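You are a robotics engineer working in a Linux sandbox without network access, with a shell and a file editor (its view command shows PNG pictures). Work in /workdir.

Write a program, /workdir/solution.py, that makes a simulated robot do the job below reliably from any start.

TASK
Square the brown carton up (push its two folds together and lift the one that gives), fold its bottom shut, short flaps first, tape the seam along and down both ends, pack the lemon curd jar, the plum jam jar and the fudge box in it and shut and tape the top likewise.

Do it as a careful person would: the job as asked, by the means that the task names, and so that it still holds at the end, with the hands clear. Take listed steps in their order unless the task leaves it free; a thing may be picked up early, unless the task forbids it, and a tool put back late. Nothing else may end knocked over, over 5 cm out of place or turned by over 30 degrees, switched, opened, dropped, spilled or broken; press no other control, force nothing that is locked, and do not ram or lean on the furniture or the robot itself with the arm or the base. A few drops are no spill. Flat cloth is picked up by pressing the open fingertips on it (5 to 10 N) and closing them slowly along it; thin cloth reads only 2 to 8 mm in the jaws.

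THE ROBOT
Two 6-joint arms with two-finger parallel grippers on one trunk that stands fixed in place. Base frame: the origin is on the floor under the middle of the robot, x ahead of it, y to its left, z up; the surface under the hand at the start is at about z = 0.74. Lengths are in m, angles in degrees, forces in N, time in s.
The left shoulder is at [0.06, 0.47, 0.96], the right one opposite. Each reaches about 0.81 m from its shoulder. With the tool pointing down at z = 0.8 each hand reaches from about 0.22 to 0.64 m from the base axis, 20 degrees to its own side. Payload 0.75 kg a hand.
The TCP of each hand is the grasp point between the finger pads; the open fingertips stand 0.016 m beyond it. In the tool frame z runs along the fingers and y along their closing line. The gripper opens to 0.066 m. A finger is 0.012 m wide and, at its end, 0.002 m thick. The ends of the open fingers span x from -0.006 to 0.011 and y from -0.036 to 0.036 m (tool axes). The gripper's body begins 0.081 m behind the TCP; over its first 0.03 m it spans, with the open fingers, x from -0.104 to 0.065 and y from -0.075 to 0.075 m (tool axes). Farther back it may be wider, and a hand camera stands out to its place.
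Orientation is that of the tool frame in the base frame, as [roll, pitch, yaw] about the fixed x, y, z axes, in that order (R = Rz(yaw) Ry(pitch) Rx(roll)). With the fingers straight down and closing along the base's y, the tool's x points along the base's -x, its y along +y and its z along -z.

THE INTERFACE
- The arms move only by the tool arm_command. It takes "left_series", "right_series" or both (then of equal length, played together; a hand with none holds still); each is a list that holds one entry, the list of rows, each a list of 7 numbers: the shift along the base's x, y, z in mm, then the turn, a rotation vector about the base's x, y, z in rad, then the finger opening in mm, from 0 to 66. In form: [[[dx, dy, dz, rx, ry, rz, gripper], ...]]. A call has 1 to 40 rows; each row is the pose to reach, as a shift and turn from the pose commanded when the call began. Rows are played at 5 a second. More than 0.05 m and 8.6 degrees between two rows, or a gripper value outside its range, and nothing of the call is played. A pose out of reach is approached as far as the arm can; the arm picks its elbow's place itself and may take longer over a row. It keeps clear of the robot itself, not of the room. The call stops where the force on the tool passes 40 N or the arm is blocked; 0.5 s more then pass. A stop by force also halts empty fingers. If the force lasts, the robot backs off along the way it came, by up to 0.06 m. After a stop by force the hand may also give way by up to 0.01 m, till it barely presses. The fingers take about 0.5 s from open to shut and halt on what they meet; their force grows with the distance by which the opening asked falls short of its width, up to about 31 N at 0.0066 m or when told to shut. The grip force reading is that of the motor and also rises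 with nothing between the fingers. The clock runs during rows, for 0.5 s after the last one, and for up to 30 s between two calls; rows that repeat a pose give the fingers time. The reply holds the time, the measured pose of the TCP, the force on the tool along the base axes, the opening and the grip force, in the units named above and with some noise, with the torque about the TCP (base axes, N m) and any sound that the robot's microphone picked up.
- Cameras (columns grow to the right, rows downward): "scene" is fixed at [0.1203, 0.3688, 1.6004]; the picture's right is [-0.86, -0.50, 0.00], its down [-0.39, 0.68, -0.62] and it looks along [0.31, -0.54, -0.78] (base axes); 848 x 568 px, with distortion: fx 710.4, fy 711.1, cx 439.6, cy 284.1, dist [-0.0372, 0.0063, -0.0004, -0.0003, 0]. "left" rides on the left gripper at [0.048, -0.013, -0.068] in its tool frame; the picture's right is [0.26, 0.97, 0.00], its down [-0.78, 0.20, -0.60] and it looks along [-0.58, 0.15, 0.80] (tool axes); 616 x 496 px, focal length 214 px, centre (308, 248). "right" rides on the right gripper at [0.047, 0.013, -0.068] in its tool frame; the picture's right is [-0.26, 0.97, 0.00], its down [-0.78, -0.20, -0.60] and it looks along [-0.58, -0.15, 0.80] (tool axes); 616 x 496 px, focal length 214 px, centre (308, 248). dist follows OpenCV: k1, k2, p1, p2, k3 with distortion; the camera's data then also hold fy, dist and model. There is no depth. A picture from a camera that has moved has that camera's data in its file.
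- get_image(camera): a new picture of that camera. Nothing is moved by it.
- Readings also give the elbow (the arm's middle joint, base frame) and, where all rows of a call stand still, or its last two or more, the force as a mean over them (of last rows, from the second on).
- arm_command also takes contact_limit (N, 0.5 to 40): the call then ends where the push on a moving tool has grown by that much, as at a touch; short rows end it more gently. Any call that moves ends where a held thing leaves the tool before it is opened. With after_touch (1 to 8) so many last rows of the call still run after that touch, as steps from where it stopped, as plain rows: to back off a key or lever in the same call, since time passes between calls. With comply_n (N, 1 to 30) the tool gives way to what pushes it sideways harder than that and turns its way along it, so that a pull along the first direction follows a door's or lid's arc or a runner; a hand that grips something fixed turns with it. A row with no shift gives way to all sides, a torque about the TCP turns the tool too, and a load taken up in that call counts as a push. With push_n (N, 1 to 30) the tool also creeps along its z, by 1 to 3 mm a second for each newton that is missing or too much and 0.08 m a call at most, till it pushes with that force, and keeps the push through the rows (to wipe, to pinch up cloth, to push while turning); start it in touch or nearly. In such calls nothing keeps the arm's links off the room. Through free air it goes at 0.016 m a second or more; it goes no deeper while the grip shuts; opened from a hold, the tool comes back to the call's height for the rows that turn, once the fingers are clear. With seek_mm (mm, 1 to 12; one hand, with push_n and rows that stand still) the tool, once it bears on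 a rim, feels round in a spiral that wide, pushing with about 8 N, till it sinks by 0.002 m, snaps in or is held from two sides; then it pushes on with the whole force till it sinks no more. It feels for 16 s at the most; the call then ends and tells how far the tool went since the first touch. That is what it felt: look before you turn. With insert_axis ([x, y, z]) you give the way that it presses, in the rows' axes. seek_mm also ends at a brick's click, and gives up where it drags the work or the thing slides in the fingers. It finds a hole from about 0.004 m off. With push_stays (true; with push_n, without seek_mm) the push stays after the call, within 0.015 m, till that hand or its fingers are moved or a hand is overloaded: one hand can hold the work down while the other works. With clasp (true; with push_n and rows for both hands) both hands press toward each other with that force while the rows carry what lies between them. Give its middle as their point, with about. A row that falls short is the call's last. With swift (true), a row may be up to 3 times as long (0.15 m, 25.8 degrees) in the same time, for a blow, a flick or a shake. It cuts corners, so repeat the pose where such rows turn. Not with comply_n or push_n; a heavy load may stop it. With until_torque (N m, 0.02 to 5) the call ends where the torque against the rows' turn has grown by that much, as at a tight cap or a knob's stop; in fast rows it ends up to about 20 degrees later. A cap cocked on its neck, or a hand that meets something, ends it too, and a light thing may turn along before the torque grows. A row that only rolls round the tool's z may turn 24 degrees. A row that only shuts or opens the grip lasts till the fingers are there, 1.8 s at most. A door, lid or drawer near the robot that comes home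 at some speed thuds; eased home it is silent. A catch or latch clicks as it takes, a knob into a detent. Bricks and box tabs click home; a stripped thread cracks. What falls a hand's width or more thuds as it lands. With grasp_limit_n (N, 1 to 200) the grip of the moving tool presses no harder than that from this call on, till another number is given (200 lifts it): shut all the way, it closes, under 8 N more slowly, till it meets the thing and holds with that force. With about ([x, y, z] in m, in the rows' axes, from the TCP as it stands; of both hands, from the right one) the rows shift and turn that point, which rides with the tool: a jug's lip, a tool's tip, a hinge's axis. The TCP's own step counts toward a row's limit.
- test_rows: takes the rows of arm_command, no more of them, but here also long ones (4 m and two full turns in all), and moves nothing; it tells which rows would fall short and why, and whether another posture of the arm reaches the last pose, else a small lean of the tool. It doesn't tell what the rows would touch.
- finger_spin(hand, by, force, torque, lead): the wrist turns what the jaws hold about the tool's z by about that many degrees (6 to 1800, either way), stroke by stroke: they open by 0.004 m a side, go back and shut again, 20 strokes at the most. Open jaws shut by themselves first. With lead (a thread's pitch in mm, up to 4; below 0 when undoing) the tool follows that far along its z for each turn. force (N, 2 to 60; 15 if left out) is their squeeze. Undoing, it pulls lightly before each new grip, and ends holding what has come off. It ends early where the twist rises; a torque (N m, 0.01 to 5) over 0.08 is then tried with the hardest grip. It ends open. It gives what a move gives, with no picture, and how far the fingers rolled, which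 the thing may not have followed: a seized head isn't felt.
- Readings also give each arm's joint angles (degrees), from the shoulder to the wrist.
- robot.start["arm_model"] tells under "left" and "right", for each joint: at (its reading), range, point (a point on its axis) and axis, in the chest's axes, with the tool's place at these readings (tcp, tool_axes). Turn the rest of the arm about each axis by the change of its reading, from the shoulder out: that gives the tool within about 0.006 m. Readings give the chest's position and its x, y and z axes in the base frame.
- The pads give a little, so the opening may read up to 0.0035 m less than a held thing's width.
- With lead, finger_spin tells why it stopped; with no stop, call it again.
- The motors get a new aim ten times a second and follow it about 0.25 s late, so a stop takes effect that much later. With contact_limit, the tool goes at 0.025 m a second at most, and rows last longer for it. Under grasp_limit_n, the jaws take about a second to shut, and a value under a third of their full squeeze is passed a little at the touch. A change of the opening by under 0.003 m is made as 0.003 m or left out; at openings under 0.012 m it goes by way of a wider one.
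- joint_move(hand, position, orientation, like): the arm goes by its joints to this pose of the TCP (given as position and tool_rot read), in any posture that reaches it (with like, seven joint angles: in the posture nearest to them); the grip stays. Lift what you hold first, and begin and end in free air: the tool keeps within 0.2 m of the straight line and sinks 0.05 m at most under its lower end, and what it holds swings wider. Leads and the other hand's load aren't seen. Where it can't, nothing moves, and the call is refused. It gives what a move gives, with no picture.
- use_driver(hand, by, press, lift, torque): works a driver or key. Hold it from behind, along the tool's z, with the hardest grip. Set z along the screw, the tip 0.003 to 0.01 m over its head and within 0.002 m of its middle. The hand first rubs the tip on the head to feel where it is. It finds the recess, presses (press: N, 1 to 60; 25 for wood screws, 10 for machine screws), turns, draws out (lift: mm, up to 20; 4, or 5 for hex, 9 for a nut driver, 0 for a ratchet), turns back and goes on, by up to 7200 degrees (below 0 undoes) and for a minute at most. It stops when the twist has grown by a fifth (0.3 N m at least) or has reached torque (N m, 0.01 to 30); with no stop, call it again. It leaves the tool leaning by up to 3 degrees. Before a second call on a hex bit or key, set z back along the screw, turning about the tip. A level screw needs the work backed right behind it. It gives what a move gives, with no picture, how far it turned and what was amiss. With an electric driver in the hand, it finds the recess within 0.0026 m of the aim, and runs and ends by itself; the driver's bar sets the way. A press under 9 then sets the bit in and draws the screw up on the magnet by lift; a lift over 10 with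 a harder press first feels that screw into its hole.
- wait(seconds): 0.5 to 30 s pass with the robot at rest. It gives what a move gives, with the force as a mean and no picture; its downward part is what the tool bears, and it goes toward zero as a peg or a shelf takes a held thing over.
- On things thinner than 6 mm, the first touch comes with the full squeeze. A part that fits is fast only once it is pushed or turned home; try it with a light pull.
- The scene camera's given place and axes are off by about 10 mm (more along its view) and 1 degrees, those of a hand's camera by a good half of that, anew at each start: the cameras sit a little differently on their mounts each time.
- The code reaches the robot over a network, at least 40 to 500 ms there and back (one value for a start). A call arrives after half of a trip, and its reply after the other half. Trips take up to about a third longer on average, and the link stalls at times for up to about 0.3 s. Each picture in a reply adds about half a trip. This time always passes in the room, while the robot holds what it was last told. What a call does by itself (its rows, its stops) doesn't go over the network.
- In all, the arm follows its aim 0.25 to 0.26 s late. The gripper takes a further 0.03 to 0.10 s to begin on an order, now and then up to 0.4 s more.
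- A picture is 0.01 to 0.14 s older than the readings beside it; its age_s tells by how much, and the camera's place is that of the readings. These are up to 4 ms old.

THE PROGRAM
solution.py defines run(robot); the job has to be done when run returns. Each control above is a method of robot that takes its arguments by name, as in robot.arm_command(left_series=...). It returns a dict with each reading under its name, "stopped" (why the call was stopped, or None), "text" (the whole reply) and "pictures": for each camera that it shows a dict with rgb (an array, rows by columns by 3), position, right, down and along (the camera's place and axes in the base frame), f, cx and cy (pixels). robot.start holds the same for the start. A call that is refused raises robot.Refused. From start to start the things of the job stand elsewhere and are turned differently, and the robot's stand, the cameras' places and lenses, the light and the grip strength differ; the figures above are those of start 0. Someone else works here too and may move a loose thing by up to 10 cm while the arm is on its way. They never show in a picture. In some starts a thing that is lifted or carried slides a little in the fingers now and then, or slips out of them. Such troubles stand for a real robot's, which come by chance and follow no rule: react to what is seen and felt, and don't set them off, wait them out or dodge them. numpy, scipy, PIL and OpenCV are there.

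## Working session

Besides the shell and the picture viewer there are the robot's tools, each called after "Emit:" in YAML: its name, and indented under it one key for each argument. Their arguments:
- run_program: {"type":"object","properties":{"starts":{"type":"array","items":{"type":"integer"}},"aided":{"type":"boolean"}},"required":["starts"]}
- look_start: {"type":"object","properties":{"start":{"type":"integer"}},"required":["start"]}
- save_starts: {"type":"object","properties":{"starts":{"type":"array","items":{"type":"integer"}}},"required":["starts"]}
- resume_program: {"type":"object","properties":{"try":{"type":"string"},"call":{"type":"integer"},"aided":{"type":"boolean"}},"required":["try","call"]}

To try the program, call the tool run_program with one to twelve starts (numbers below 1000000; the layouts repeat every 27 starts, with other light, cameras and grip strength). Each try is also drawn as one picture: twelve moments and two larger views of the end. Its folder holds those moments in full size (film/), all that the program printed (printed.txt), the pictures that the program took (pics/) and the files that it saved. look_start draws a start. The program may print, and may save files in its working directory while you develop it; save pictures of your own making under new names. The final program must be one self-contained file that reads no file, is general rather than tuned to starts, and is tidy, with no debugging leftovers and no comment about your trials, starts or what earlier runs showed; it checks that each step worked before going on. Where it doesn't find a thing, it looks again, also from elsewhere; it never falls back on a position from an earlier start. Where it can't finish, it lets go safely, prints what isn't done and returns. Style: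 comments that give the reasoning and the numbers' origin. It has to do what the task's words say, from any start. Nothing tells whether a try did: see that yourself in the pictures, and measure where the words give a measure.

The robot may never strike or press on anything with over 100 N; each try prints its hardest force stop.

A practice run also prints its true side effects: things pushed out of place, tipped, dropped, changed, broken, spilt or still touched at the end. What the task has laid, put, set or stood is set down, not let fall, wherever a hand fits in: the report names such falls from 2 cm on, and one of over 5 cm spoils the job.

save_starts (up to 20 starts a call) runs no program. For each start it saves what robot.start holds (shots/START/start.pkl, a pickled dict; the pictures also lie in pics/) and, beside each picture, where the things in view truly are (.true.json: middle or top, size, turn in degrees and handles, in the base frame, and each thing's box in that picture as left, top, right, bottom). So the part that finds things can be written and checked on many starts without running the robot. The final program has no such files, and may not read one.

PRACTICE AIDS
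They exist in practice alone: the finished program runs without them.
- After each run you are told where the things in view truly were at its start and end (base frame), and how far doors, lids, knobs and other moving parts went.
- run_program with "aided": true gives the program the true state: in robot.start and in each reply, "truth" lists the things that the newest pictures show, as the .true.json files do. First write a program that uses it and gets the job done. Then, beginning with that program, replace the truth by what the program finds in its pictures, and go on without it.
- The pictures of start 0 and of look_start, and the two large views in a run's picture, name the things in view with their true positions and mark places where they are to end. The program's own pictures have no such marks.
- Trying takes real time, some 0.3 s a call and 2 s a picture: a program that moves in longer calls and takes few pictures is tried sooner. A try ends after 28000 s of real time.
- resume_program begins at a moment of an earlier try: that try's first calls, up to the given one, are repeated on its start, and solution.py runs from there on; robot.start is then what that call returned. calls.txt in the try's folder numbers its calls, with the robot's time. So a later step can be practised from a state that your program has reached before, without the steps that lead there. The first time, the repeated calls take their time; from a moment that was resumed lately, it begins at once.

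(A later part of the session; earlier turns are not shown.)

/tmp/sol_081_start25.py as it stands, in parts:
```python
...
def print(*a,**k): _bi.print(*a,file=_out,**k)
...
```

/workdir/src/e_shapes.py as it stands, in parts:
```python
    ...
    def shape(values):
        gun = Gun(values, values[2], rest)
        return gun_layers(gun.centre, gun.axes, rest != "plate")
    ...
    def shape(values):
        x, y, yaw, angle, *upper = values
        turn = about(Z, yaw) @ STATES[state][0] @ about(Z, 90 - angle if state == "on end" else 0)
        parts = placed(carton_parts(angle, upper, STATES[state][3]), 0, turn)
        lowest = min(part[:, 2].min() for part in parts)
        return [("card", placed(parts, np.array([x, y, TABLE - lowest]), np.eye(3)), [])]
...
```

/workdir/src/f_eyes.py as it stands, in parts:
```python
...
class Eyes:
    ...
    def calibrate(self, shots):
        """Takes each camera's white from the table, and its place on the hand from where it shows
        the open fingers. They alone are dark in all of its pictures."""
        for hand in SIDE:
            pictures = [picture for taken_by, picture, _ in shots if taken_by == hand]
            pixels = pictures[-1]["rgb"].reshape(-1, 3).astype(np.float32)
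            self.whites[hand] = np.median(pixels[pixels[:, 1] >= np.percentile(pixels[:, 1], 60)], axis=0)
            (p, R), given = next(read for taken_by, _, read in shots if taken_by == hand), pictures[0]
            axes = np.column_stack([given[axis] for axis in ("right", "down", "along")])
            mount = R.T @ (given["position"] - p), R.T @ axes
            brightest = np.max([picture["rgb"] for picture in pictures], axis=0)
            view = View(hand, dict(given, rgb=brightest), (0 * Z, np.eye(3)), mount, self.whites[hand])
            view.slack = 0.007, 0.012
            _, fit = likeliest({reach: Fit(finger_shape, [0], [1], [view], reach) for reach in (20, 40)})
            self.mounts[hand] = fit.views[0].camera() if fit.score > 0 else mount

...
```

Emit:
run_program:
  starts: [66,67,68,69,70,71,72,73,74,75,76,77]

```text
start 66: the program ran to its end; ended at 732 s after 472 calls; force stops 0; side effects: none; picture: runs/100_start66/film.png
truly, at the start (base frame, m): brown carton middle [0.416, -0.105, 0.742], turned -90.0 degrees; lemon curd jar middle [0.307, 0.171, 0.772], turned 22.0 degrees; brown carton inside top [0.374, -0.105, 0.818], turned -90.0 degrees; plum jam jar middle [0.58, 0.116, 0.772], turned -16.0 degrees; fudge box middle [0.404, 0.079, 0.757], turned 103.0 degrees; brown carton back bottom flap middle [0.33, -0.255, 0.751], turned to 0.0 degrees (shut 90.0, open 0.0); brown carton back wall middle [0.416, -0.255, 0.751], turned to 178.0 degrees (shut 90.0, open 0.0); brown carton right bottom flap middle [0.334, -0.285, 0.744], turned to -0.0 degrees (shut 90.0, open 0.0); brown carton right wall middle [0.416, -0.285, 0.744], turned to 2.0 degrees (shut 90.0, open 0.0); brown carton front bottom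 flap middle [0.33, -0.105, 0.742], turned to 0.0 degrees (shut 90.0, open 0.0); brown carton left bottom flap middle [0.334, -0.075, 0.748], turned to 0.0 degrees (shut 90.0, open 0.0); brown carton left wall middle [0.416, -0.075, 0.748], turned to 2.0 degrees (shut 90.0, open 0.0); brown carton back top flap middle [0.502, -0.255, 0.751], turned to 0.0 degrees (shut 90.0, open 0.0); brown carton right top flap middle [0.498, -0.285, 0.744], turned to -0.0 degrees (shut 90.0, open 0.0); brown carton front top flap middle [0.502, -0.105, 0.742], turned to 0.0 degrees (shut 90.0, open 0.0); brown carton left top flap middle [0.498, -0.075, 0.748], turned to 0.0 degrees (shut 90.0, open 0.0)
truly, at the end (base frame, m): brown carton middle [0.343, -0.153, 0.79], turned 155.0 degrees; red tape gun middle [0.439, -0.505, 0.769], turned 9.0 degrees; brown carton front top flap middle [0.359, -0.119, 0.838], turned to 90.3 degrees (shut 90.0, open 0.0); brown carton left top flap middle [0.434, -0.114, 0.83], turned to 95.7 degrees (shut 90.0, open 0.0); brown carton left wall middle [0.469, -0.128, 0.79], turned to 87.4 degrees (shut 90.0, open 0.0); brown carton right top flap middle [0.311, -0.052, 0.834], turned to 90.0 degrees (shut 90.0, open 0.0); brown carton front bottom flap middle [0.359, -0.119, 0.742], turned to 90.0 degrees (shut 90.0, open 0.0); brown carton back top flap middle [0.386, -0.046, 0.838], turned to 90.3 degrees (shut 90.0, open 0.0)
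truly, parts that move: brown carton back bottom flap turns from 90 (shut) to 0 (open) degrees: 0 at the start, 0 to 90.4 on the way, 90 at the end; brown carton back wall turns from 90 (shut) to 0 (open) degrees: 178 at the start, 45 to 178 on the way, 92.6 at the end; brown carton right bottom flap turns from 90 (shut) to 0 (open) degrees: -0 at the start, -0 to 164.6 on the way, 89.7 at the end; brown carton right wall turns from 90 (shut) to 0 (open) degrees: 2 at the start, 2 to 135 on the way, 87.4 at the end; brown carton front bottom flap turns from 90 (shut) to 0 (open) degrees: 0 at the start, -1.6 to 90.4 on the way, 90 at the end; brown carton left bottom flap turns from 90 (shut) to 0 (open) degrees: 0 at the start, 0 to 165.2 on the way, 89.7 at the end; brown carton left wall turns from 90 (shut) to 0 (open) degrees: 2 at the start, 2 to 135 on the way, 87.4 at the end; brown carton back top flap turns from 90 (shut) to 0 (open) degrees: 0 at the start, -66.8 to 90.4 on the way, 90.3 at the end
Trouble: the fudge box is not where it was
The bottom is taped.
The top is taped.

start 67: the program ran to its end; ended at 819 s after 475 calls; force stops 0; side effects: none; picture: runs/100_start67/film.png
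truly, at the start (base frame, m): brown carton middle [0.472, -0.096, 0.742], turned -91.0 degrees; lemon curd jar middle [0.579, 0.043, 0.772], turned 123.0 degrees; brown carton inside top [0.43, -0.095, 0.818], turned -91.0 degrees; plum jam jar middle [0.304, 0.055, 0.772], turned 7.0 degrees; fudge box middle [0.456, 0.077, 0.757], turned -31.0 degrees; brown carton back bottom flap middle [0.383, -0.244, 0.751], turned to 0.0 degrees (shut 90.0, open 0.0); brown carton back wall middle [0.469, -0.246, 0.751], turned to 178.0 degrees (shut 90.0, open 0.0); brown carton front bottom flap middle [0.386, -0.095, 0.742], turned to 0.0 degrees (shut 90.0, open 0.0); brown carton left bottom flap middle [0.39, -0.065, 0.748], turned to 0.0 degrees (shut 90.0, open 0.0); brown carton left wall middle [0.472, -0.066, 0.748], turned to 2.0 degrees (shut 90.0, open 0.0); brown carton back top flap middle [0.555, -0.248, 0.751], turned to 0.0 degrees (shut 90.0, open 0.0); brown carton front top flap middle [0.558, -0.098, 0.742], turned to 0.0 degrees (shut 90.0, open 0.0); brown carton left top flap middle [0.555, -0.068, 0.748], turned to 0.0 degrees (shut 90.0, open 0.0); red tape gun middle [0.478, -0.551, 0.769], turned 15.0 degrees
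truly, at the end (base frame, m): brown carton middle [0.342, -0.148, 0.79], turned 156.0 degrees; red tape gun middle [0.479, -0.55, 0.769], turned 14.0 degrees; brown carton front top flap middle [0.358, -0.113, 0.838], turned to 90.3 degrees (shut 90.0, open 0.0); brown carton left top flap middle [0.434, -0.106, 0.831], turned to 94.6 degrees (shut 90.0, open 0.0); brown carton left wall middle [0.469, -0.121, 0.79], turned to 88.5 degrees (shut 90.0, open 0.0); brown carton right top flap middle [0.31, -0.048, 0.834], turned to 90.0 degrees (shut 90.0, open 0.0); brown carton back top flap middle [0.386, -0.041, 0.838], turned to 90.3 degrees (shut 90.0, open 0.0)
truly, parts that move: brown carton back bottom flap turns from 90 (shut) to 0 (open) degrees: 0 at the start, -1 to 90.7 on the way, 90 at the end; brown carton back wall turns from 90 (shut) to 0 (open) degrees: 178 at the start, 45 to 178 on the way, 91.5 at the end; brown carton front bottom flap turns from 90 (shut) to 0 (open) degrees: 0 at the start, -3 to 90.6 on the way, 90 at the end; brown carton left bottom flap turns from 90 (shut) to 0 (open) degrees: 0 at the start, 0 to 165.6 on the way, 89.8 at the end; brown carton left wall turns from 90 (shut) to 0 (open) degrees: 2 at the start, 2 to 135 on the way, 88.5 at the end; brown carton back top flap turns from 90 (shut) to 0 (open) degrees: 0 at the start, -68.2 to 90.4 on the way, 90.3 at the end; brown carton front top flap turns from 90 (shut) to 0 (open) degrees: 0 at the start, -62.4 to 90.4 on the way, 90.3 at the end; brown carton left top flap turns from 90 (shut) to 0 (open) degrees: 0 at the start, 0 to 165.7 on the way, 94.6 at the end
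Trouble: the first jar is not where it was
The bottom is taped.
The top is taped.

start 68: the program ran to its end; ended at 733 s after 468 calls; force stops 0; side effects: none; picture: runs/100_start68/film.png
truly, at the start (base frame, m): brown carton middle [0.439, -0.082, 0.742], turned -60.0 degrees; lemon curd jar middle [0.297, 0.114, 0.772], turned -104.0 degrees; brown carton inside top [0.402, -0.103, 0.818], turned -60.0 degrees; plum jam jar middle [0.597, 0.179, 0.772], turned -116.0 degrees; fudge box middle [0.477, 0.142, 0.757], turned 82.0 degrees; brown carton left bottom flap middle [0.352, -0.097, 0.748], turned to 0.0 degrees (shut 90.0, open 0.0); brown carton left top flap middle [0.495, -0.014, 0.748], turned to 0.0 degrees (shut 90.0, open 0.0); brown carton front bottom flap middle [0.364, -0.125, 0.742], turned to 0.0 degrees (shut 90.0, open 0.0); brown carton left wall middle [0.424, -0.056, 0.748], turned to 2.0 degrees (shut 90.0, open 0.0); brown carton front top flap middle [0.513, -0.038, 0.742], turned to 0.0 degrees (shut 90.0, open 0.0); brown carton back bottom flap middle [0.44, -0.255, 0.751], turned to 0.0 degrees (shut 90.0, open 0.0); brown carton back wall middle [0.514, -0.211, 0.751], turned to 178.0 degrees (shut 90.0, open 0.0); brown carton right bottom flap middle [0.458, -0.279, 0.744], turned to -0.0 degrees (shut 90.0, open 0.0); brown carton right wall middle [0.529, -0.237, 0.744], turned to 2.0 degrees (shut 90.0, open 0.0)
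truly, at the end (base frame, m): brown carton middle [0.346, -0.161, 0.79], turned 154.0 degrees; red tape gun middle [0.436, -0.452, 0.769], turned -9.0 degrees; brown carton front top flap middle [0.363, -0.127, 0.838], turned to 90.3 degrees (shut 90.0, open 0.0); brown carton left top flap middle [0.438, -0.121, 0.833], turned to 91.8 degrees (shut 90.0, open 0.0); brown carton right top flap middle [0.315, -0.059, 0.834], turned to 90.0 degrees (shut 90.0, open 0.0); brown carton left wall middle [0.473, -0.136, 0.79], turned to 87.4 degrees (shut 90.0, open 0.0); brown carton back top flap middle [0.39, -0.054, 0.838], turned to 90.3 degrees (shut 90.0, open 0.0)
truly, parts that move: brown carton left bottom flap turns from 90 (shut) to 0 (open) degrees: 0 at the start, 0 to 166.2 on the way, 89.7 at the end; brown carton left top flap turns from 90 (shut) to 0 (open) degrees: 0 at the start, 0 to 164.1 on the way, 91.8 at the end; brown carton front bottom flap turns from 90 (shut) to 0 (open) degrees: 0 at the start, -2.4 to 90.3 on the way, 90 at the end; brown carton left wall turns from 90 (shut) to 0 (open) degrees: 2 at the start, 2 to 135 on the way, 87.4 at the end; brown carton front top flap turns from 90 (shut) to 0 (open) degrees: 0 at the start, -67.2 to 90.4 on the way, 90.3 at the end; brown carton back bottom flap turns from 90 (shut) to 0 (open) degrees: 0 at the start, 0 to 90.3 on the way, 90 at the end; brown carton back wall turns from 90 (shut) to 0 (open) degrees: 178 at the start, 45 to 178 on the way, 92.6 at the end; brown carton right bottom flap turns from 90 (shut) to 0 (open) degrees: -0 at the start, -0 to 164.6 on the way, 89.7 at the end
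The bottom is taped.
The top is taped.

start 69: the program ran to its end; ended at 860 s after 481 calls; force stops 0; side effects: none; picture: runs/100_start69/film.png
truly, at the start (base frame, m): lemon curd jar middle [0.602, 0.172, 0.772], turned -7.0 degrees; brown carton inside top [0.424, -0.071, 0.818], turned -125.0 degrees; plum jam jar middle [0.312, 0.163, 0.772], turned 52.0 degrees; fudge box middle [0.501, 0.075, 0.757], turned -19.0 degrees; brown carton back bottom flap middle [0.302, -0.169, 0.751], turned to 0.0 degrees (shut 90.0, open 0.0); brown carton right bottom flap middle [0.288, -0.196, 0.744], turned to -0.0 degrees (shut 90.0, open 0.0); brown carton back wall middle [0.373, -0.218, 0.751], turned to 178.0 degrees (shut 90.0, open 0.0); brown carton front bottom flap middle [0.387, -0.046, 0.742], turned to 0.0 degrees (shut 90.0, open 0.0); brown carton right wall middle [0.356, -0.243, 0.744], turned to 2.0 degrees (shut 90.0, open 0.0); brown carton left bottom flap middle [0.407, -0.023, 0.748], turned to 0.0 degrees (shut 90.0, open 0.0); brown carton left wall middle [0.475, -0.07, 0.748], turned to 2.0 degrees (shut 90.0, open 0.0); brown carton back top flap middle [0.444, -0.267, 0.751], turned to 0.0 degrees (shut 90.0, open 0.0); brown carton right top flap middle [0.423, -0.29, 0.744], turned to -0.0 degrees (shut 90.0, open 0.0); brown carton front top flap middle [0.529, -0.144, 0.742], turned to 0.0 degrees (shut 90.0, open 0.0); brown carton left top flap middle [0.543, -0.117, 0.748], turned to 0.0 degrees (shut 90.0, open 0.0)
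truly, at the end (base frame, m): brown carton middle [0.344, -0.162, 0.79], turned 156.0 degrees; brown carton front top flap middle [0.36, -0.127, 0.838], turned to 90.3 degrees (shut 90.0, open 0.0); red tape gun middle [0.506, -0.514, 0.769], turned 19.0 degrees; brown carton left top flap middle [0.436, -0.12, 0.831], turned to 95.3 degrees (shut 90.0, open 0.0); brown carton right top flap middle [0.311, -0.062, 0.834], turned to 90.0 degrees (shut 90.0, open 0.0); brown carton left wall middle [0.471, -0.135, 0.79], turned to 88.3 degrees (shut 90.0, open 0.0); brown carton back top flap middle [0.388, -0.055, 0.838], turned to 90.3 degrees (shut 90.0, open 0.0)
truly, parts that move: brown carton back bottom flap turns from 90 (shut) to 0 (open) degrees: 0 at the start, 0 to 90.5 on the way, 90 at the end; brown carton right bottom flap turns from 90 (shut) to 0 (open) degrees: -0 at the start, -0 to 164.1 on the way, 89.7 at the end; brown carton back wall turns from 90 (shut) to 0 (open) degrees: 178 at the start, 45 to 178 on the way, 91.7 at the end; brown carton front bottom flap turns from 90 (shut) to 0 (open) degrees: 0 at the start, -1.8 to 90.4 on the way, 90 at the end; brown carton right wall turns from 90 (shut) to 0 (open) degrees: 2 at the start, 2 to 135 on the way, 88.3 at the end; brown carton left bottom flap turns from 90 (shut) to 0 (open) degrees: 0 at the start, 0 to 166.4 on the way, 89.7 at the end; brown carton left wall turns from 90 (shut) to 0 (open) degrees: 2 at the start, 2 to 135 on the way, 88.3 at the end; brown carton back top flap turns from 90 (shut) to 0 (open) degrees: 0 at the start, -58.9 to 90.4 on the way, 90.3 at the end
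Trouble: the second jar is not to be seen
The bottom is taped.
The top is taped.

start 70: the program ran to its end; ended at 882 s after 525 calls; force stops 0; side effects: none; picture: runs/100_start70/film.png
truly, at the start (base frame, m): brown carton middle [0.483, -0.079, 0.742], turned -82.0 degrees; lemon curd jar middle [0.656, 0.095, 0.772], turned -22.0 degrees; brown carton inside top [0.442, -0.086, 0.818], turned -82.0 degrees; plum jam jar middle [0.71, 0.212, 0.772], turned -115.0 degrees; fudge box middle [0.548, 0.095, 0.757], turned -179.0 degrees; brown carton left bottom flap middle [0.397, -0.062, 0.748], turned to 0.0 degrees (shut 90.0, open 0.0); brown carton front bottom flap middle [0.398, -0.092, 0.742], turned to 0.0 degrees (shut 90.0, open 0.0); brown carton back bottom flap middle [0.42, -0.24, 0.751], turned to 0.0 degrees (shut 90.0, open 0.0); brown carton left wall middle [0.479, -0.05, 0.748], turned to 2.0 degrees (shut 90.0, open 0.0); brown carton right bottom flap middle [0.428, -0.27, 0.744], turned to -0.0 degrees (shut 90.0, open 0.0); brown carton back wall middle [0.505, -0.228, 0.751], turned to 178.0 degrees (shut 90.0, open 0.0); brown carton right wall middle [0.51, -0.258, 0.744], turned to 2.0 degrees (shut 90.0, open 0.0); brown carton left top flap middle [0.56, -0.038, 0.748], turned to 0.0 degrees (shut 90.0, open 0.0); brown carton front top flap middle [0.569, -0.067, 0.742], turned to 0.0 degrees (shut 90.0, open 0.0); brown carton back top flap middle [0.591, -0.215, 0.751], turned to 0.0 degrees (shut 90.0, open 0.0); brown carton right top flap middle [0.591, -0.245, 0.744], turned to -0.0 degrees (shut 90.0, open 0.0)
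truly, at the end (base frame, m): brown carton middle [0.342, -0.154, 0.79], turned 156.0 degrees; brown carton front top flap middle [0.358, -0.12, 0.838], turned to 90.2 degrees (shut 90.0, open 0.0); brown carton left top flap middle [0.433, -0.113, 0.832], turned to 92.9 degrees (shut 90.0, open 0.0); brown carton right top flap middle [0.309, -0.053, 0.834], turned to 90.0 degrees (shut 90.0, open 0.0); brown carton left wall middle [0.468, -0.127, 0.79], turned to 87.4 degrees (shut 90.0, open 0.0); brown carton back top flap middle [0.384, -0.047, 0.838], turned to 90.3 degrees (shut 90.0, open 0.0); red tape gun middle [0.619, -0.443, 0.769], turned 9.0 degrees
truly, parts that move: brown carton left bottom flap turns from 90 (shut) to 0 (open) degrees: 0 at the start, 0 to 163.3 on the way, 89.8 at the end; brown carton front bottom flap turns from 90 (shut) to 0 (open) degrees: 0 at the start, -1.5 to 90.4 on the way, 90.1 at the end; brown carton back bottom flap turns from 90 (shut) to 0 (open) degrees: 0 at the start, 0 to 90.4 on the way, 90.1 at the end; brown carton left wall turns from 90 (shut) to 0 (open) degrees: 2 at the start, 2 to 135 on the way, 87.4 at the end; brown carton right bottom flap turns from 90 (shut) to 0 (open) degrees: -0 at the start, -0 to 164.8 on the way, 89.7 at the end; brown carton back wall turns from 90 (shut) to 0 (open) degrees: 178 at the start, 45 to 178 on the way, 92.6 at the end; brown carton right wall turns from 90 (shut) to 0 (open) degrees: 2 at the start, 2 to 135 on the way, 87.4 at the end; brown carton left top flap turns from 90 (shut) to 0 (open) degrees: 0 at the start, 0 to 164.1 on the way, 92.9 at the end
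Trouble: the second jar is not where it was
Trouble: stopped in row 6 (right hand): the held thing left the tool; the commanded pose is now the measured one
The bottom is taped.
The top is taped.

start 71: the program ran to its end; ended at 1018 s after 527 calls; force stops 0; side effects: none; picture: runs/100_start71/film.png
truly, at the start (base frame, m): brown carton middle [0.365, -0.152, 0.742], turned -105.0 degrees; lemon curd jar middle [0.379, 0.16, 0.772], turned -44.0 degrees; brown carton inside top [0.324, -0.141, 0.818], turned -105.0 degrees; plum jam jar middle [0.384, 0.062, 0.772], turned -90.0 degrees; fudge box middle [0.614, 0.129, 0.757], turned -30.0 degrees; brown carton back wall middle [0.326, -0.297, 0.751], turned to 178.0 degrees (shut 90.0, open 0.0); brown carton back top flap middle [0.41, -0.319, 0.751], turned to 0.0 degrees (shut 90.0, open 0.0); brown carton back bottom flap middle [0.243, -0.275, 0.751], turned to 0.0 degrees (shut 90.0, open 0.0); brown carton left bottom flap middle [0.293, -0.102, 0.748], turned to 0.0 degrees (shut 90.0, open 0.0); brown carton left wall middle [0.373, -0.123, 0.748], turned to 2.0 degrees (shut 90.0, open 0.0); brown carton front top flap middle [0.448, -0.174, 0.742], turned to 0.0 degrees (shut 90.0, open 0.0); brown carton left top flap middle [0.452, -0.144, 0.748], turned to 0.0 degrees (shut 90.0, open 0.0); brown carton front bottom flap middle [0.281, -0.13, 0.742], turned to 0.0 degrees (shut 90.0, open 0.0); red tape gun middle [0.454, -0.507, 0.769], turned 19.0 degrees
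truly, at the end (base frame, m): brown carton middle [0.347, -0.155, 0.79], turned 156.0 degrees; red tape gun middle [0.455, -0.509, 0.769], turned 19.0 degrees; brown carton front top flap middle [0.363, -0.12, 0.838], turned to 90.2 degrees (shut 90.0, open 0.0); brown carton left top flap middle [0.438, -0.113, 0.831], turned to 94.4 degrees (shut 90.0, open 0.0); brown carton right top flap middle [0.313, -0.054, 0.834], turned to 90.0 degrees (shut 90.0, open 0.0); brown carton left wall middle [0.473, -0.127, 0.79], turned to 87.4 degrees (shut 90.0, open 0.0); brown carton back top flap middle [0.388, -0.047, 0.838], turned to 90.3 degrees (shut 90.0, open 0.0)
truly, parts that move: brown carton back wall turns from 90 (shut) to 0 (open) degrees: 178 at the start, 45 to 178 on the way, 92.6 at the end; brown carton back top flap turns from 90 (shut) to 0 (open) degrees: 0 at the start, -57.2 to 90.4 on the way, 90.3 at the end; brown carton back bottom flap turns from 90 (shut) to 0 (open) degrees: 0 at the start, 0 to 90.4 on the way, 90 at the end; brown carton left bottom flap turns from 90 (shut) to 0 (open) degrees: 0 at the start, 0 to 165.5 on the way, 89.8 at the end; brown carton left wall turns from 90 (shut) to 0 (open) degrees: 2 at the start, 2 to 135 on the way, 87.4 at the end; brown carton front top flap turns from 90 (shut) to 0 (open) degrees: 0 at the start, -69.5 to 90.4 on the way, 90.2 at the end; brown carton left top flap turns from 90 (shut) to 0 (open) degrees: 0 at the start, 0 to 164.9 on the way, 94.4 at the end; brown carton front bottom flap turns from 90 (shut) to 0 (open) degrees: 0 at the start, -1.3 to 90.4 on the way, 90 at the end
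Trouble: stopped in row 18 (right hand): the held thing left the tool; the commanded pose is now the measured one
Trouble: the gun is not to be seen
The bottom is taped.
The top is taped.

start 72: the program ran to its end; ended at 864 s after 497 calls; force stops 0; side effects: none; picture: runs/100_start72/film.png
truly, at the start (base frame, m): brown carton middle [0.348, -0.078, 0.742], turned -97.0 degrees; lemon curd jar middle [0.304, 0.158, 0.772], turned 63.0 degrees; brown carton inside top [0.306, -0.073, 0.818], turned -97.0 degrees; plum jam jar middle [0.636, 0.065, 0.772], turned -89.0 degrees; fudge box middle [0.428, 0.147, 0.757], turned 65.0 degrees; brown carton back wall middle [0.33, -0.227, 0.751], turned to 178.0 degrees (shut 90.0, open 0.0); brown carton back top flap middle [0.416, -0.238, 0.751], turned to 0.0 degrees (shut 90.0, open 0.0); brown carton front top flap middle [0.434, -0.089, 0.742], turned to 0.0 degrees (shut 90.0, open 0.0); brown carton back bottom flap middle [0.244, -0.217, 0.751], turned to 0.0 degrees (shut 90.0, open 0.0); brown carton left top flap middle [0.434, -0.059, 0.748], turned to 0.0 degrees (shut 90.0, open 0.0); brown carton left wall middle [0.352, -0.049, 0.748], turned to 2.0 degrees (shut 90.0, open 0.0); brown carton front bottom flap middle [0.262, -0.068, 0.742], turned to 0.0 degrees (shut 90.0, open 0.0); brown carton left bottom flap middle [0.27, -0.039, 0.748], turned to 0.0 degrees (shut 90.0, open 0.0); red tape gun middle [0.499, -0.477, 0.769], turned -2.0 degrees
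truly, at the end (base frame, m): brown carton middle [0.354, -0.158, 0.79], turned 157.0 degrees; red tape gun middle [0.48, -0.472, 0.769], turned -20.0 degrees; brown carton front top flap middle [0.369, -0.122, 0.838], turned to 90.3 degrees (shut 90.0, open 0.0); brown carton left top flap middle [0.444, -0.114, 0.83], turned to 96.2 degrees (shut 90.0, open 0.0); brown carton right top flap middle [0.318, -0.058, 0.834], turned to 90.0 degrees (shut 90.0, open 0.0); brown carton left wall middle [0.479, -0.127, 0.79], turned to 87.7 degrees (shut 90.0, open 0.0); brown carton back top flap middle [0.393, -0.049, 0.838], turned to 90.3 degrees (shut 90.0, open 0.0)
truly, parts that move: brown carton back wall turns from 90 (shut) to 0 (open) degrees: 178 at the start, 45 to 178 on the way, 92.3 at the end; brown carton back top flap turns from 90 (shut) to 0 (open) degrees: 0 at the start, -54.7 to 90.4 on the way, 90.3 at the end; brown carton front top flap turns from 90 (shut) to 0 (open) degrees: 0 at the start, -64 to 90.4 on the way, 90.3 at the end; brown carton back bottom flap turns from 90 (shut) to 0 (open) degrees: 0 at the start, 0 to 90.4 on the way, 90 at the end; brown carton left top flap turns from 90 (shut) to 0 (open) degrees: 0 at the start, 0 to 164.6 on the way, 96.2 at the end; brown carton left wall turns from 90 (shut) to 0 (open) degrees: 2 at the start, 2 to 135 on the way, 87.7 at the end; brown carton front bottom flap turns from 90 (shut) to 0 (open) degrees: 0 at the start, -1.9 to 90.4 on the way, 90 at the end; brown carton left bottom flap turns from 90 (shut) to 0 (open) degrees: 0 at the start, 0 to 166 on the way, 89.7 at the end
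Trouble: stopped in row 11 (right hand): the held thing left the tool; the commanded pose is now the measured one
The bottom is taped.
The top is taped.

start 73: the program ran to its end; ended at 745 s after 484 calls; force stops 0; side effects: none; picture: runs/100_start73/film.png
truly, at the start (base frame, m): lemon curd jar middle [0.487, -0.016, 0.772], turned 147.0 degrees; brown carton inside top [0.474, -0.224, 0.818], turned -96.0 degrees; plum jam jar middle [0.598, 0.056, 0.772], turned 88.0 degrees; fudge box middle [0.352, 0.023, 0.757], turned 90.0 degrees; brown carton front bottom flap middle [0.43, -0.219, 0.742], turned to 0.0 degrees (shut 90.0, open 0.0); brown carton left bottom flap middle [0.437, -0.19, 0.748], turned to 0.0 degrees (shut 90.0, open 0.0); brown carton back bottom flap middle [0.414, -0.368, 0.751], turned to 0.0 degrees (shut 90.0, open 0.0); brown carton right bottom flap middle [0.415, -0.399, 0.744], turned to -0.0 degrees (shut 90.0, open 0.0); brown carton left wall middle [0.519, -0.198, 0.748], turned to 2.0 degrees (shut 90.0, open 0.0); brown carton back wall middle [0.5, -0.377, 0.751], turned to 178.0 degrees (shut 90.0, open 0.0); brown carton right wall middle [0.497, -0.408, 0.744], turned to 2.0 degrees (shut 90.0, open 0.0); brown carton left top flap middle [0.601, -0.207, 0.748], turned to 0.0 degrees (shut 90.0, open 0.0); brown carton front top flap middle [0.602, -0.237, 0.742], turned to 0.0 degrees (shut 90.0, open 0.0); brown carton back top flap middle [0.586, -0.386, 0.751], turned to 0.0 degrees (shut 90.0, open 0.0); brown carton right top flap middle [0.579, -0.416, 0.744], turned to -0.0 degrees (shut 90.0, open 0.0); red tape gun middle [0.479, -0.585, 0.769], turned 5.0 degrees
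truly, at the end (base frame, m): brown carton middle [0.335, -0.161, 0.79], turned 154.0 degrees; brown carton front top flap middle [0.351, -0.127, 0.838], turned to 90.3 degrees (shut 90.0, open 0.0); red tape gun middle [0.482, -0.581, 0.769], turned 5.0 degrees; brown carton left top flap middle [0.426, -0.122, 0.834], turned to 90.8 degrees (shut 90.0, open 0.0); brown carton left wall middle [0.461, -0.137, 0.79], turned to 87.4 degrees (shut 90.0, open 0.0); brown carton right top flap middle [0.303, -0.06, 0.834], turned to 90.0 degrees (shut 90.0, open 0.0); brown carton back top flap middle [0.378, -0.054, 0.838], turned to 90.3 degrees (shut 90.0, open 0.0)
truly, parts that move: brown carton front bottom flap turns from 90 (shut) to 0 (open) degrees: 0 at the start, -2.2 to 90.4 on the way, 90 at the end; brown carton left bottom flap turns from 90 (shut) to 0 (open) degrees: 0 at the start, 0 to 165.2 on the way, 89.8 at the end; brown carton back bottom flap turns from 90 (shut) to 0 (open) degrees: 0 at the start, 0 to 90.4 on the way, 90 at the end; brown carton right bottom flap turns from 90 (shut) to 0 (open) degrees: -0 at the start, -0 to 163.3 on the way, 89.7 at the end; brown carton left wall turns from 90 (shut) to 0 (open) degrees: 2 at the start, 2 to 135 on the way, 87.4 at the end; brown carton back wall turns from 90 (shut) to 0 (open) degrees: 178 at the start, 45 to 178 on the way, 92.6 at the end; brown carton right wall turns from 90 (shut) to 0 (open) degrees: 2 at the start, 2 to 135 on the way, 87.4 at the end; brown carton left top flap turns from 90 (shut) to 0 (open) degrees: 0 at the start, 0 to 168.2 on the way, 90.8 at the end
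Trouble: stopped in row 6 (left hand): the held thing left the tool; the commanded pose is now the measured one
Trouble: the first jar is not where it was
The bottom is taped.
The top is taped.

start 74: the program ran to its end; ended at 689 s after 444 calls; force stops 0; side effects: none; picture: runs/100_start74/film.png
truly, at the start (base frame, m): brown carton middle [0.425, -0.115, 0.742], turned -84.0 degrees; lemon curd jar middle [0.33, 0.062, 0.772], turned -99.0 degrees; brown carton inside top [0.383, -0.119, 0.818], turned -84.0 degrees; plum jam jar middle [0.304, 0.166, 0.772], turned -125.0 degrees; fudge box middle [0.558, 0.117, 0.757], turned 162.0 degrees; brown carton left bottom flap middle [0.34, -0.093, 0.748], turned to 0.0 degrees (shut 90.0, open 0.0); brown carton front bottom flap middle [0.339, -0.124, 0.742], turned to 0.0 degrees (shut 90.0, open 0.0); brown carton left wall middle [0.422, -0.085, 0.748], turned to 2.0 degrees (shut 90.0, open 0.0); brown carton left top flap middle [0.504, -0.077, 0.748], turned to 0.0 degrees (shut 90.0, open 0.0); brown carton back bottom flap middle [0.355, -0.273, 0.751], turned to 0.0 degrees (shut 90.0, open 0.0); brown carton front top flap middle [0.511, -0.106, 0.742], turned to 0.0 degrees (shut 90.0, open 0.0); brown carton right bottom flap middle [0.362, -0.303, 0.744], turned to -0.0 degrees (shut 90.0, open 0.0); brown carton back wall middle [0.441, -0.264, 0.751], turned to 178.0 degrees (shut 90.0, open 0.0); brown carton back top flap middle [0.526, -0.255, 0.751], turned to 0.0 degrees (shut 90.0, open 0.0)
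truly, at the end (base frame, m): brown carton middle [0.354, -0.16, 0.79], turned 158.0 degrees; red tape gun middle [0.422, -0.546, 0.769], turned 23.0 degrees; brown carton front top flap middle [0.368, -0.124, 0.838], turned to 90.2 degrees (shut 90.0, open 0.0); brown carton left top flap middle [0.443, -0.114, 0.832], turned to 92.7 degrees (shut 90.0, open 0.0); brown carton right top flap middle [0.317, -0.06, 0.834], turned to 90.0 degrees (shut 90.0, open 0.0); brown carton left wall middle [0.479, -0.127, 0.79], turned to 87.4 degrees (shut 90.0, open 0.0); brown carton back top flap middle [0.391, -0.05, 0.838], turned to 90.3 degrees (shut 90.0, open 0.0)
truly, parts that move: brown carton left bottom flap turns from 90 (shut) to 0 (open) degrees: 0 at the start, 0 to 164.9 on the way, 89.8 at the end; brown carton front bottom flap turns from 90 (shut) to 0 (open) degrees: 0 at the start, -2.8 to 90.5 on the way, 90.1 at the end; brown carton left wall turns from 90 (shut) to 0 (open) degrees: 2 at the start, 2 to 135 on the way, 87.4 at the end; brown carton left top flap turns from 90 (shut) to 0 (open) degrees: 0 at the start, 0 to 166 on the way, 92.7 at the end; brown carton back bottom flap turns from 90 (shut) to 0 (open) degrees: 0 at the start, 0 to 90.5 on the way, 90.1 at the end; brown carton front top flap turns from 90 (shut) to 0 (open) degrees: 0 at the start, -63.6 to 90.4 on the way, 90.2 at the end; brown carton right bottom flap turns from 90 (shut) to 0 (open) degrees: -0 at the start, -0 to 162.3 on the way, 89.7 at the end; brown carton back wall turns from 90 (shut) to 0 (open) degrees: 178 at the start, 45 to 178 on the way, 92.6 at the end
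The bottom is taped.
The top is taped.

start 75: the program ran to its end; ended at 715 s after 454 calls; force stops 0; side effects: none; picture: runs/100_start75/film.png
truly, at the start (base frame, m): lemon curd jar middle [0.326, -0.086, 0.772], turned -69.0 degrees; brown carton inside top [0.47, -0.141, 0.818], turned -100.0 degrees; plum jam jar middle [0.6, 0.033, 0.772], turned -49.0 degrees; fudge box middle [0.455, 0.045, 0.757], turned 108.0 degrees; brown carton left bottom flap middle [0.435, -0.104, 0.748], turned to 0.0 degrees (shut 90.0, open 0.0); brown carton back bottom flap middle [0.4, -0.281, 0.751], turned to 0.0 degrees (shut 90.0, open 0.0); brown carton front bottom flap middle [0.426, -0.133, 0.742], turned to 0.0 degrees (shut 90.0, open 0.0); brown carton right bottom flap middle [0.399, -0.311, 0.744], turned to -0.0 degrees (shut 90.0, open 0.0); brown carton back wall middle [0.486, -0.296, 0.751], turned to 178.0 degrees (shut 90.0, open 0.0); brown carton left wall middle [0.516, -0.118, 0.748], turned to 2.0 degrees (shut 90.0, open 0.0); brown carton right wall middle [0.48, -0.325, 0.744], turned to 2.0 degrees (shut 90.0, open 0.0); brown carton back top flap middle [0.571, -0.31, 0.751], turned to 0.0 degrees (shut 90.0, open 0.0); brown carton right top flap middle [0.562, -0.339, 0.744], turned to -0.0 degrees (shut 90.0, open 0.0); brown carton left top flap middle [0.598, -0.132, 0.748], turned to 0.0 degrees (shut 90.0, open 0.0); brown carton front top flap middle [0.596, -0.163, 0.742], turned to 0.0 degrees (shut 90.0, open 0.0)
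truly, at the end (base frame, m): brown carton middle [0.343, -0.155, 0.79], turned 155.0 degrees; red tape gun middle [0.439, -0.584, 0.769], turned 21.0 degrees; brown carton front top flap middle [0.359, -0.12, 0.838], turned to 90.3 degrees (shut 90.0, open 0.0); brown carton left top flap middle [0.435, -0.114, 0.83], turned to 96.4 degrees (shut 90.0, open 0.0); brown carton left wall middle [0.47, -0.128, 0.79], turned to 87.4 degrees (shut 90.0, open 0.0); brown carton right top flap middle [0.311, -0.053, 0.834], turned to 90.0 degrees (shut 90.0, open 0.0); brown carton back top flap middle [0.386, -0.047, 0.838], turned to 90.3 degrees (shut 90.0, open 0.0)
truly, parts that move: brown carton left bottom flap turns from 90 (shut) to 0 (open) degrees: 0 at the start, 0 to 165 on the way, 89.7 at the end; brown carton back bottom flap turns from 90 (shut) to 0 (open) degrees: 0 at the start, 0 to 90.4 on the way, 90 at the end; brown carton front bottom flap turns from 90 (shut) to 0 (open) degrees: 0 at the start, -2.9 to 90.4 on the way, 90 at the end; brown carton right bottom flap turns from 90 (shut) to 0 (open) degrees: -0 at the start, -0 to 163.9 on the way, 89.7 at the end; brown carton back wall turns from 90 (shut) to 0 (open) degrees: 178 at the start, 45 to 178 on the way, 92.6 at the end; brown carton left wall turns from 90 (shut) to 0 (open) degrees: 2 at the start, 2 to 135 on the way, 87.4 at the end; brown carton right wall turns from 90 (shut) to 0 (open) degrees: 2 at the start, 2 to 135 on the way, 87.4 at the end; brown carton back top flap turns from 90 (shut) to 0 (open) degrees: 0 at the start, -51.9 to 90.4 on the way, 90.3 at the end
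The bottom is taped.
The top is taped.

start 76: the program ran to its end; ended at 799 s after 458 calls; force stops 0; side effects: none; picture: runs/100_start76/film.png
truly, at the start (base frame, m): brown carton middle [0.409, -0.076, 0.742], turned -75.0 degrees; lemon curd jar middle [0.311, 0.141, 0.772], turned 156.0 degrees; brown carton inside top [0.369, -0.087, 0.818], turned -75.0 degrees; plum jam jar middle [0.527, 0.098, 0.772], turned -154.0 degrees; fudge box middle [0.431, 0.176, 0.757], turned 88.0 degrees; brown carton front bottom flap middle [0.326, -0.099, 0.742], turned to 0.0 degrees (shut 90.0, open 0.0); brown carton left bottom flap middle [0.322, -0.069, 0.748], turned to 0.0 degrees (shut 90.0, open 0.0); brown carton back bottom flap middle [0.365, -0.244, 0.751], turned to 0.0 degrees (shut 90.0, open 0.0); brown carton left wall middle [0.402, -0.047, 0.748], turned to 2.0 degrees (shut 90.0, open 0.0); brown carton back wall middle [0.448, -0.221, 0.751], turned to 178.0 degrees (shut 90.0, open 0.0); brown carton right bottom flap middle [0.376, -0.272, 0.744], turned to -0.0 degrees (shut 90.0, open 0.0); brown carton right wall middle [0.456, -0.25, 0.744], turned to 2.0 degrees (shut 90.0, open 0.0); brown carton left top flap middle [0.481, -0.026, 0.748], turned to 0.0 degrees (shut 90.0, open 0.0); brown carton front top flap middle [0.493, -0.054, 0.742], turned to 0.0 degrees (shut 90.0, open 0.0); brown carton back top flap middle [0.532, -0.199, 0.751], turned to 0.0 degrees (shut 90.0, open 0.0); brown carton right top flap middle [0.536, -0.229, 0.744], turned to -0.0 degrees (shut 90.0, open 0.0)
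truly, at the end (base frame, m): brown carton middle [0.344, -0.159, 0.79], turned 155.0 degrees; red tape gun middle [0.479, -0.478, 0.769], turned 34.0 degrees; brown carton front top flap middle [0.36, -0.124, 0.838], turned to 90.3 degrees (shut 90.0, open 0.0); brown carton left top flap middle [0.435, -0.118, 0.83], turned to 95.9 degrees (shut 90.0, open 0.0); brown carton right top flap middle [0.311, -0.057, 0.834], turned to 90.0 degrees (shut 90.0, open 0.0); brown carton left wall middle [0.47, -0.132, 0.79], turned to 87.4 degrees (shut 90.0, open 0.0); brown carton back top flap middle [0.386, -0.051, 0.838], turned to 90.3 degrees (shut 90.0, open 0.0)
truly, parts that move: brown carton front bottom flap turns from 90 (shut) to 0 (open) degrees: 0 at the start, -1.7 to 90.5 on the way, 90 at the end; brown carton left bottom flap turns from 90 (shut) to 0 (open) degrees: 0 at the start, 0 to 165.8 on the way, 89.8 at the end; brown carton back bottom flap turns from 90 (shut) to 0 (open) degrees: 0 at the start, 0 to 90.5 on the way, 90 at the end; brown carton left wall turns from 90 (shut) to 0 (open) degrees: 2 at the start, 2 to 135 on the way, 87.4 at the end; brown carton back wall turns from 90 (shut) to 0 (open) degrees: 178 at the start, 45 to 178 on the way, 92.6 at the end; brown carton right bottom flap turns from 90 (shut) to 0 (open) degrees: -0 at the start, -0 to 162.5 on the way, 89.7 at the end; brown carton right wall turns from 90 (shut) to 0 (open) degrees: 2 at the start, 2 to 135 on the way, 87.4 at the end; brown carton left top flap turns from 90 (shut) to 0 (open) degrees: 0 at the start, 0 to 163.2 on the way, 95.9 at the end
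The bottom is taped.
The top is taped.

start 77: the program ran to its end; ended at 751 s after 487 calls; force stops 1, the hardest at 40 N; side effects: none; picture: runs/100_start77/film.png
truly, at the start (base frame, m): brown carton middle [0.398, -0.055, 0.742], turned -103.0 degrees; lemon curd jar middle [0.295, 0.125, 0.772], turned 153.0 degrees; brown carton inside top [0.357, -0.046, 0.818], turned -103.0 degrees; plum jam jar middle [0.435, 0.204, 0.772], turned -59.0 degrees; fudge box middle [0.546, 0.124, 0.757], turned -6.0 degrees; brown carton back bottom flap middle [0.279, -0.181, 0.751], turned to 0.0 degrees (shut 90.0, open 0.0); brown carton front bottom flap middle [0.314, -0.035, 0.742], turned to 0.0 degrees (shut 90.0, open 0.0); brown carton back wall middle [0.363, -0.201, 0.751], turned to 178.0 degrees (shut 90.0, open 0.0); brown carton left bottom flap middle [0.325, -0.007, 0.748], turned to 0.0 degrees (shut 90.0, open 0.0); brown carton left wall middle [0.405, -0.026, 0.748], turned to 2.0 degrees (shut 90.0, open 0.0); brown carton right bottom flap middle [0.276, -0.211, 0.744], turned to -0.0 degrees (shut 90.0, open 0.0); brown carton back top flap middle [0.447, -0.221, 0.751], turned to 0.0 degrees (shut 90.0, open 0.0); brown carton front top flap middle [0.482, -0.075, 0.742], turned to 0.0 degrees (shut 90.0, open 0.0); brown carton left top flap middle [0.485, -0.045, 0.748], turned to 0.0 degrees (shut 90.0, open 0.0)
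truly, at the end (base frame, m): brown carton middle [0.342, -0.155, 0.79], turned 155.0 degrees; red tape gun middle [0.452, -0.465, 0.769], turned -12.0 degrees; brown carton front top flap middle [0.358, -0.12, 0.838], turned to 90.3 degrees (shut 90.0, open 0.0); brown carton left top flap middle [0.433, -0.114, 0.833], turned to 91.5 degrees (shut 90.0, open 0.0); brown carton left wall middle [0.469, -0.129, 0.79], turned to 87.4 degrees (shut 90.0, open 0.0); brown carton right top flap middle [0.31, -0.053, 0.834], turned to 90.0 degrees (shut 90.0, open 0.0); brown carton back top flap middle [0.385, -0.047, 0.838], turned to 90.3 degrees (shut 90.0, open 0.0)
truly, parts that move: brown carton back bottom flap turns from 90 (shut) to 0 (open) degrees: 0 at the start, 0 to 90.4 on the way, 90 at the end; brown carton front bottom flap turns from 90 (shut) to 0 (open) degrees: 0 at the start, -1.9 to 90.3 on the way, 90 at the end; brown carton back wall turns from 90 (shut) to 0 (open) degrees: 178 at the start, 45 to 178 on the way, 92.6 at the end; brown carton left bottom flap turns from 90 (shut) to 0 (open) degrees: 0 at the start, 0 to 163.2 on the way, 89.7 at the end; brown carton left wall turns from 90 (shut) to 0 (open) degrees: 2 at the start, 2 to 135 on the way, 87.4 at the end; brown carton right bottom flap turns from 90 (shut) to 0 (open) degrees: -0 at the start, -0 to 165.5 on the way, 89.7 at the end; brown carton back top flap turns from 90 (shut) to 0 (open) degrees: 0 at the start, -55.3 to 90.4 on the way, 90.3 at the end; brown carton front top flap turns from 90 (shut) to 0 (open) degrees: 0 at the start, -65.3 to 90.4 on the way, 90.3 at the end
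Trouble: stopped in row 8 (left hand): the force on the tool passed its limit at 40 N (the readings are from after the stop); the commanded pose is now the measured one
The bottom is taped.
The top is taped.
```

```bash
cd /workdir; python3 - <<'E'
import glob,cv2,numpy as np
im=cv2.imread('runs/100_start69/film.png'); print(im.shape)
t=[]
for k in range(66,78):
    f=sorted(glob.glob(f'runs/100_start{k}/film/11_*'))[0]; a=cv2.imread(f); 
    if k==66: print(a.shape)
    a=cv2.resize(a,None,fx=480/a.shape[1],fy=480/a.shape[1],interpolation=cv2.INTER_AREA); cv2.putText(a,str(k),(4,20),0,0.7,(0,255,255),2); t.append(a)
cv2.imwrite('v/a.png',np.vstack([np.hstack(t[i:i+4]) for i in (0,4,8)]))
E
for k in 69 70 71 72 73 77; do echo == $k; grep -an "stopped\|thud" runs/100_start$k/calls.txt | cut -c1-220 | head; done; sed -n 1,5p runs/100_start77/calls.txt | cut -c1-250
```

```text
(1000, 1280, 3)
(400, 640, 3)
== 69
== 70
== 71
== 72
== 73
== 77
1 2.3 s arm_command
2 2.4 s get_image
3 2.5 s get_image
4 4.3 s arm_command
5 4.4 s get_image
```

View /workdir/v/a.png

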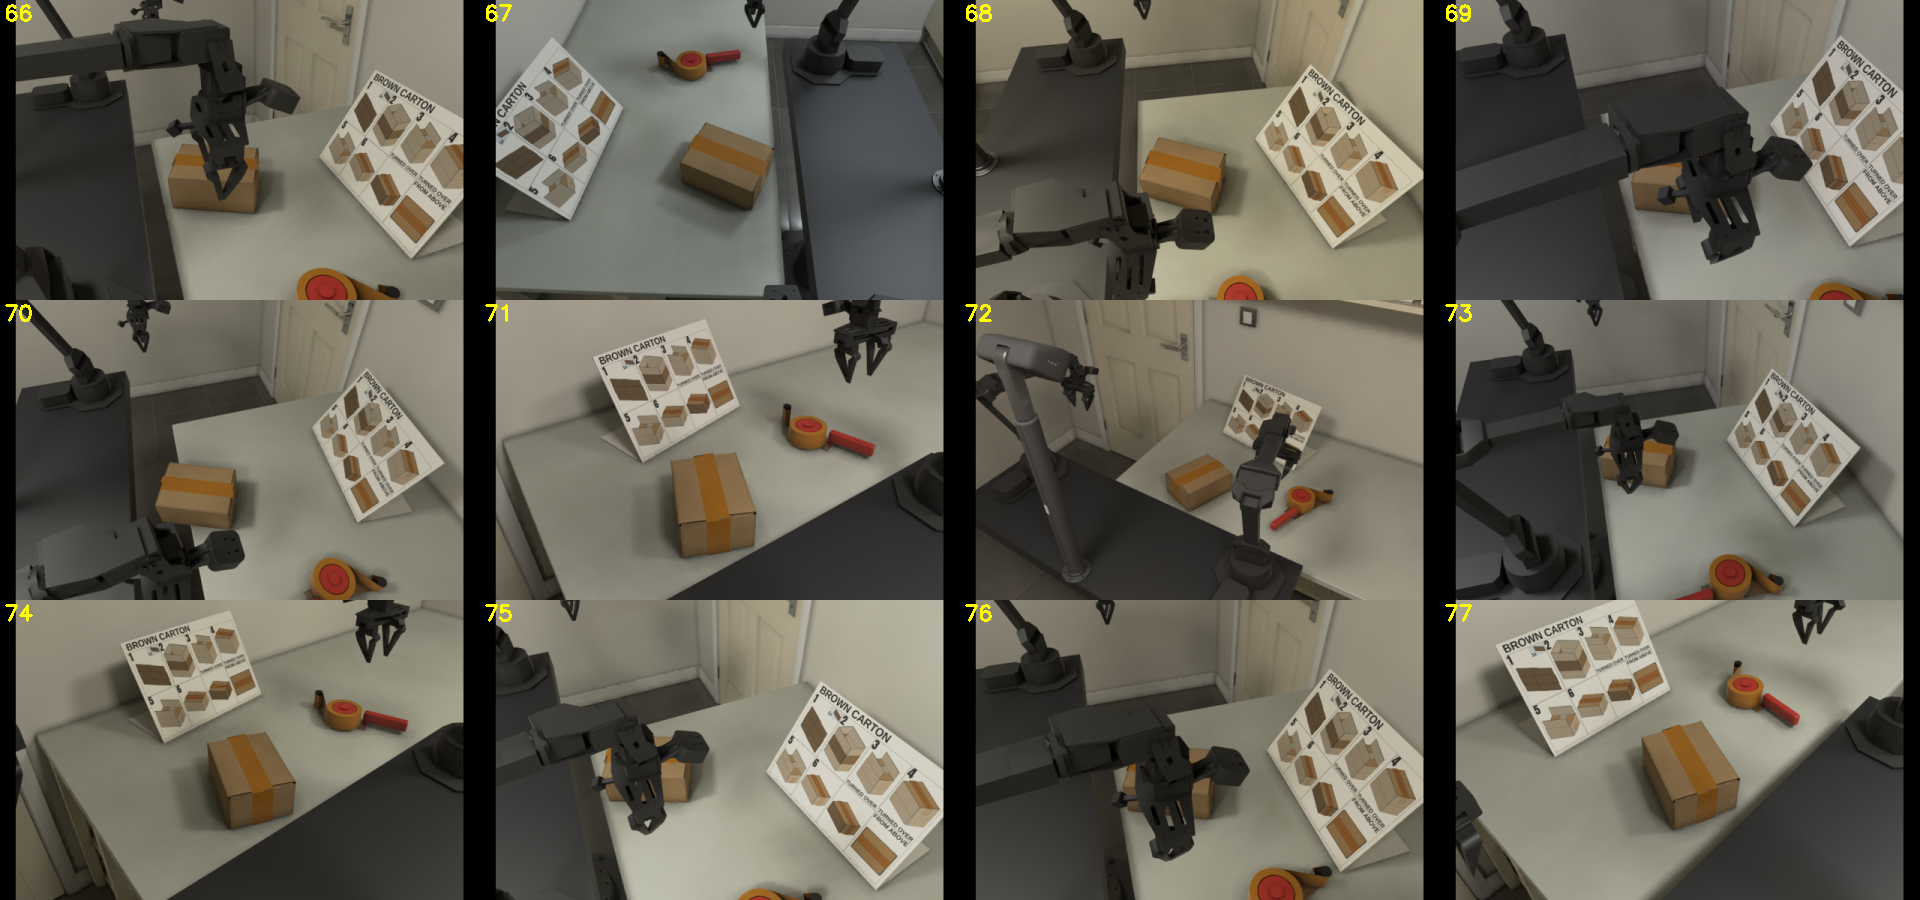

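```bash
cd /workdir; cat > dev/check.py <<'E'
import glob,cv2,numpy as np,json,sys
run=sys.argv[1]; ks=sys.argv[2:]; rows=[]
for k in ks:
    P=sorted(glob.glob(f'runs/{run}_start{k}/pics/*.png'),key=lambda f:int(f.split('/')[-1].split('_')[0]))
    P=[f for f in P if 'scene' not in f]
    J={f:json.load(open(f[:-4]+'.json')) for f in P}
    def tile(f,w=300):
        a=cv2.imread(f); h,W=a.shape[:2]; a=a[10:h-110,W//2-190:W//2+190]; a=np.clip(a*(170/np.percentile(a,90)),0,255).astype(np.uint8)
        a=cv2.resize(a,(w,w),interpolation=cv2.INTER_AREA); cv2.putText(a,k+' '+f.split('/')[-1][:-4],(3,16),0,0.55,(0,255,255),2); return a
    def teal(f):
        a=cv2.imread(f).astype(float)+4; m=np.median(a.reshape(-1,3),axis=0); r=np.log(a[...,2]/a[...,1]); return ((r<-0.16)&(a[...,1]>25)).sum()
    ins=[f for f in P if 'right' in f and np.linalg.norm(np.array(J[f]['position'])[:2]-(0.39,-0.08))<0.1 and J[f]['position'][2]>1.03 and J[f]['along'][2]<-0.6 and teal(f)>150]
    ends=[f for f in P if 'left' in f and abs(J[f]['position'][0]-0.2)<0.12 and J[f]['position'][1]<0.1 and J[f]['position'][2]<1.08]
    low=[f for f in ends if int(f.split('/')[-1].split('_')[0])<int(ins[-1].split('/')[-1].split('_')[0])]
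    i=P.index(low[-1]) if low else 0; j=P.index(ends[-1])
    rows.append(np.hstack([tile(P[i]),tile(P[i+1]),tile(ins[-1]),tile(P[j]),tile(P[min(j+1,len(P)-1)])]))
cv2.imwrite('v/a.png',np.vstack(rows))
E
python3 dev/check.py 100 66 67 68 69 70 71; cp v/a.png v/b.png; python3 dev/check.py 100 72 73 74 75 76 77
```

```text
(no output)
```

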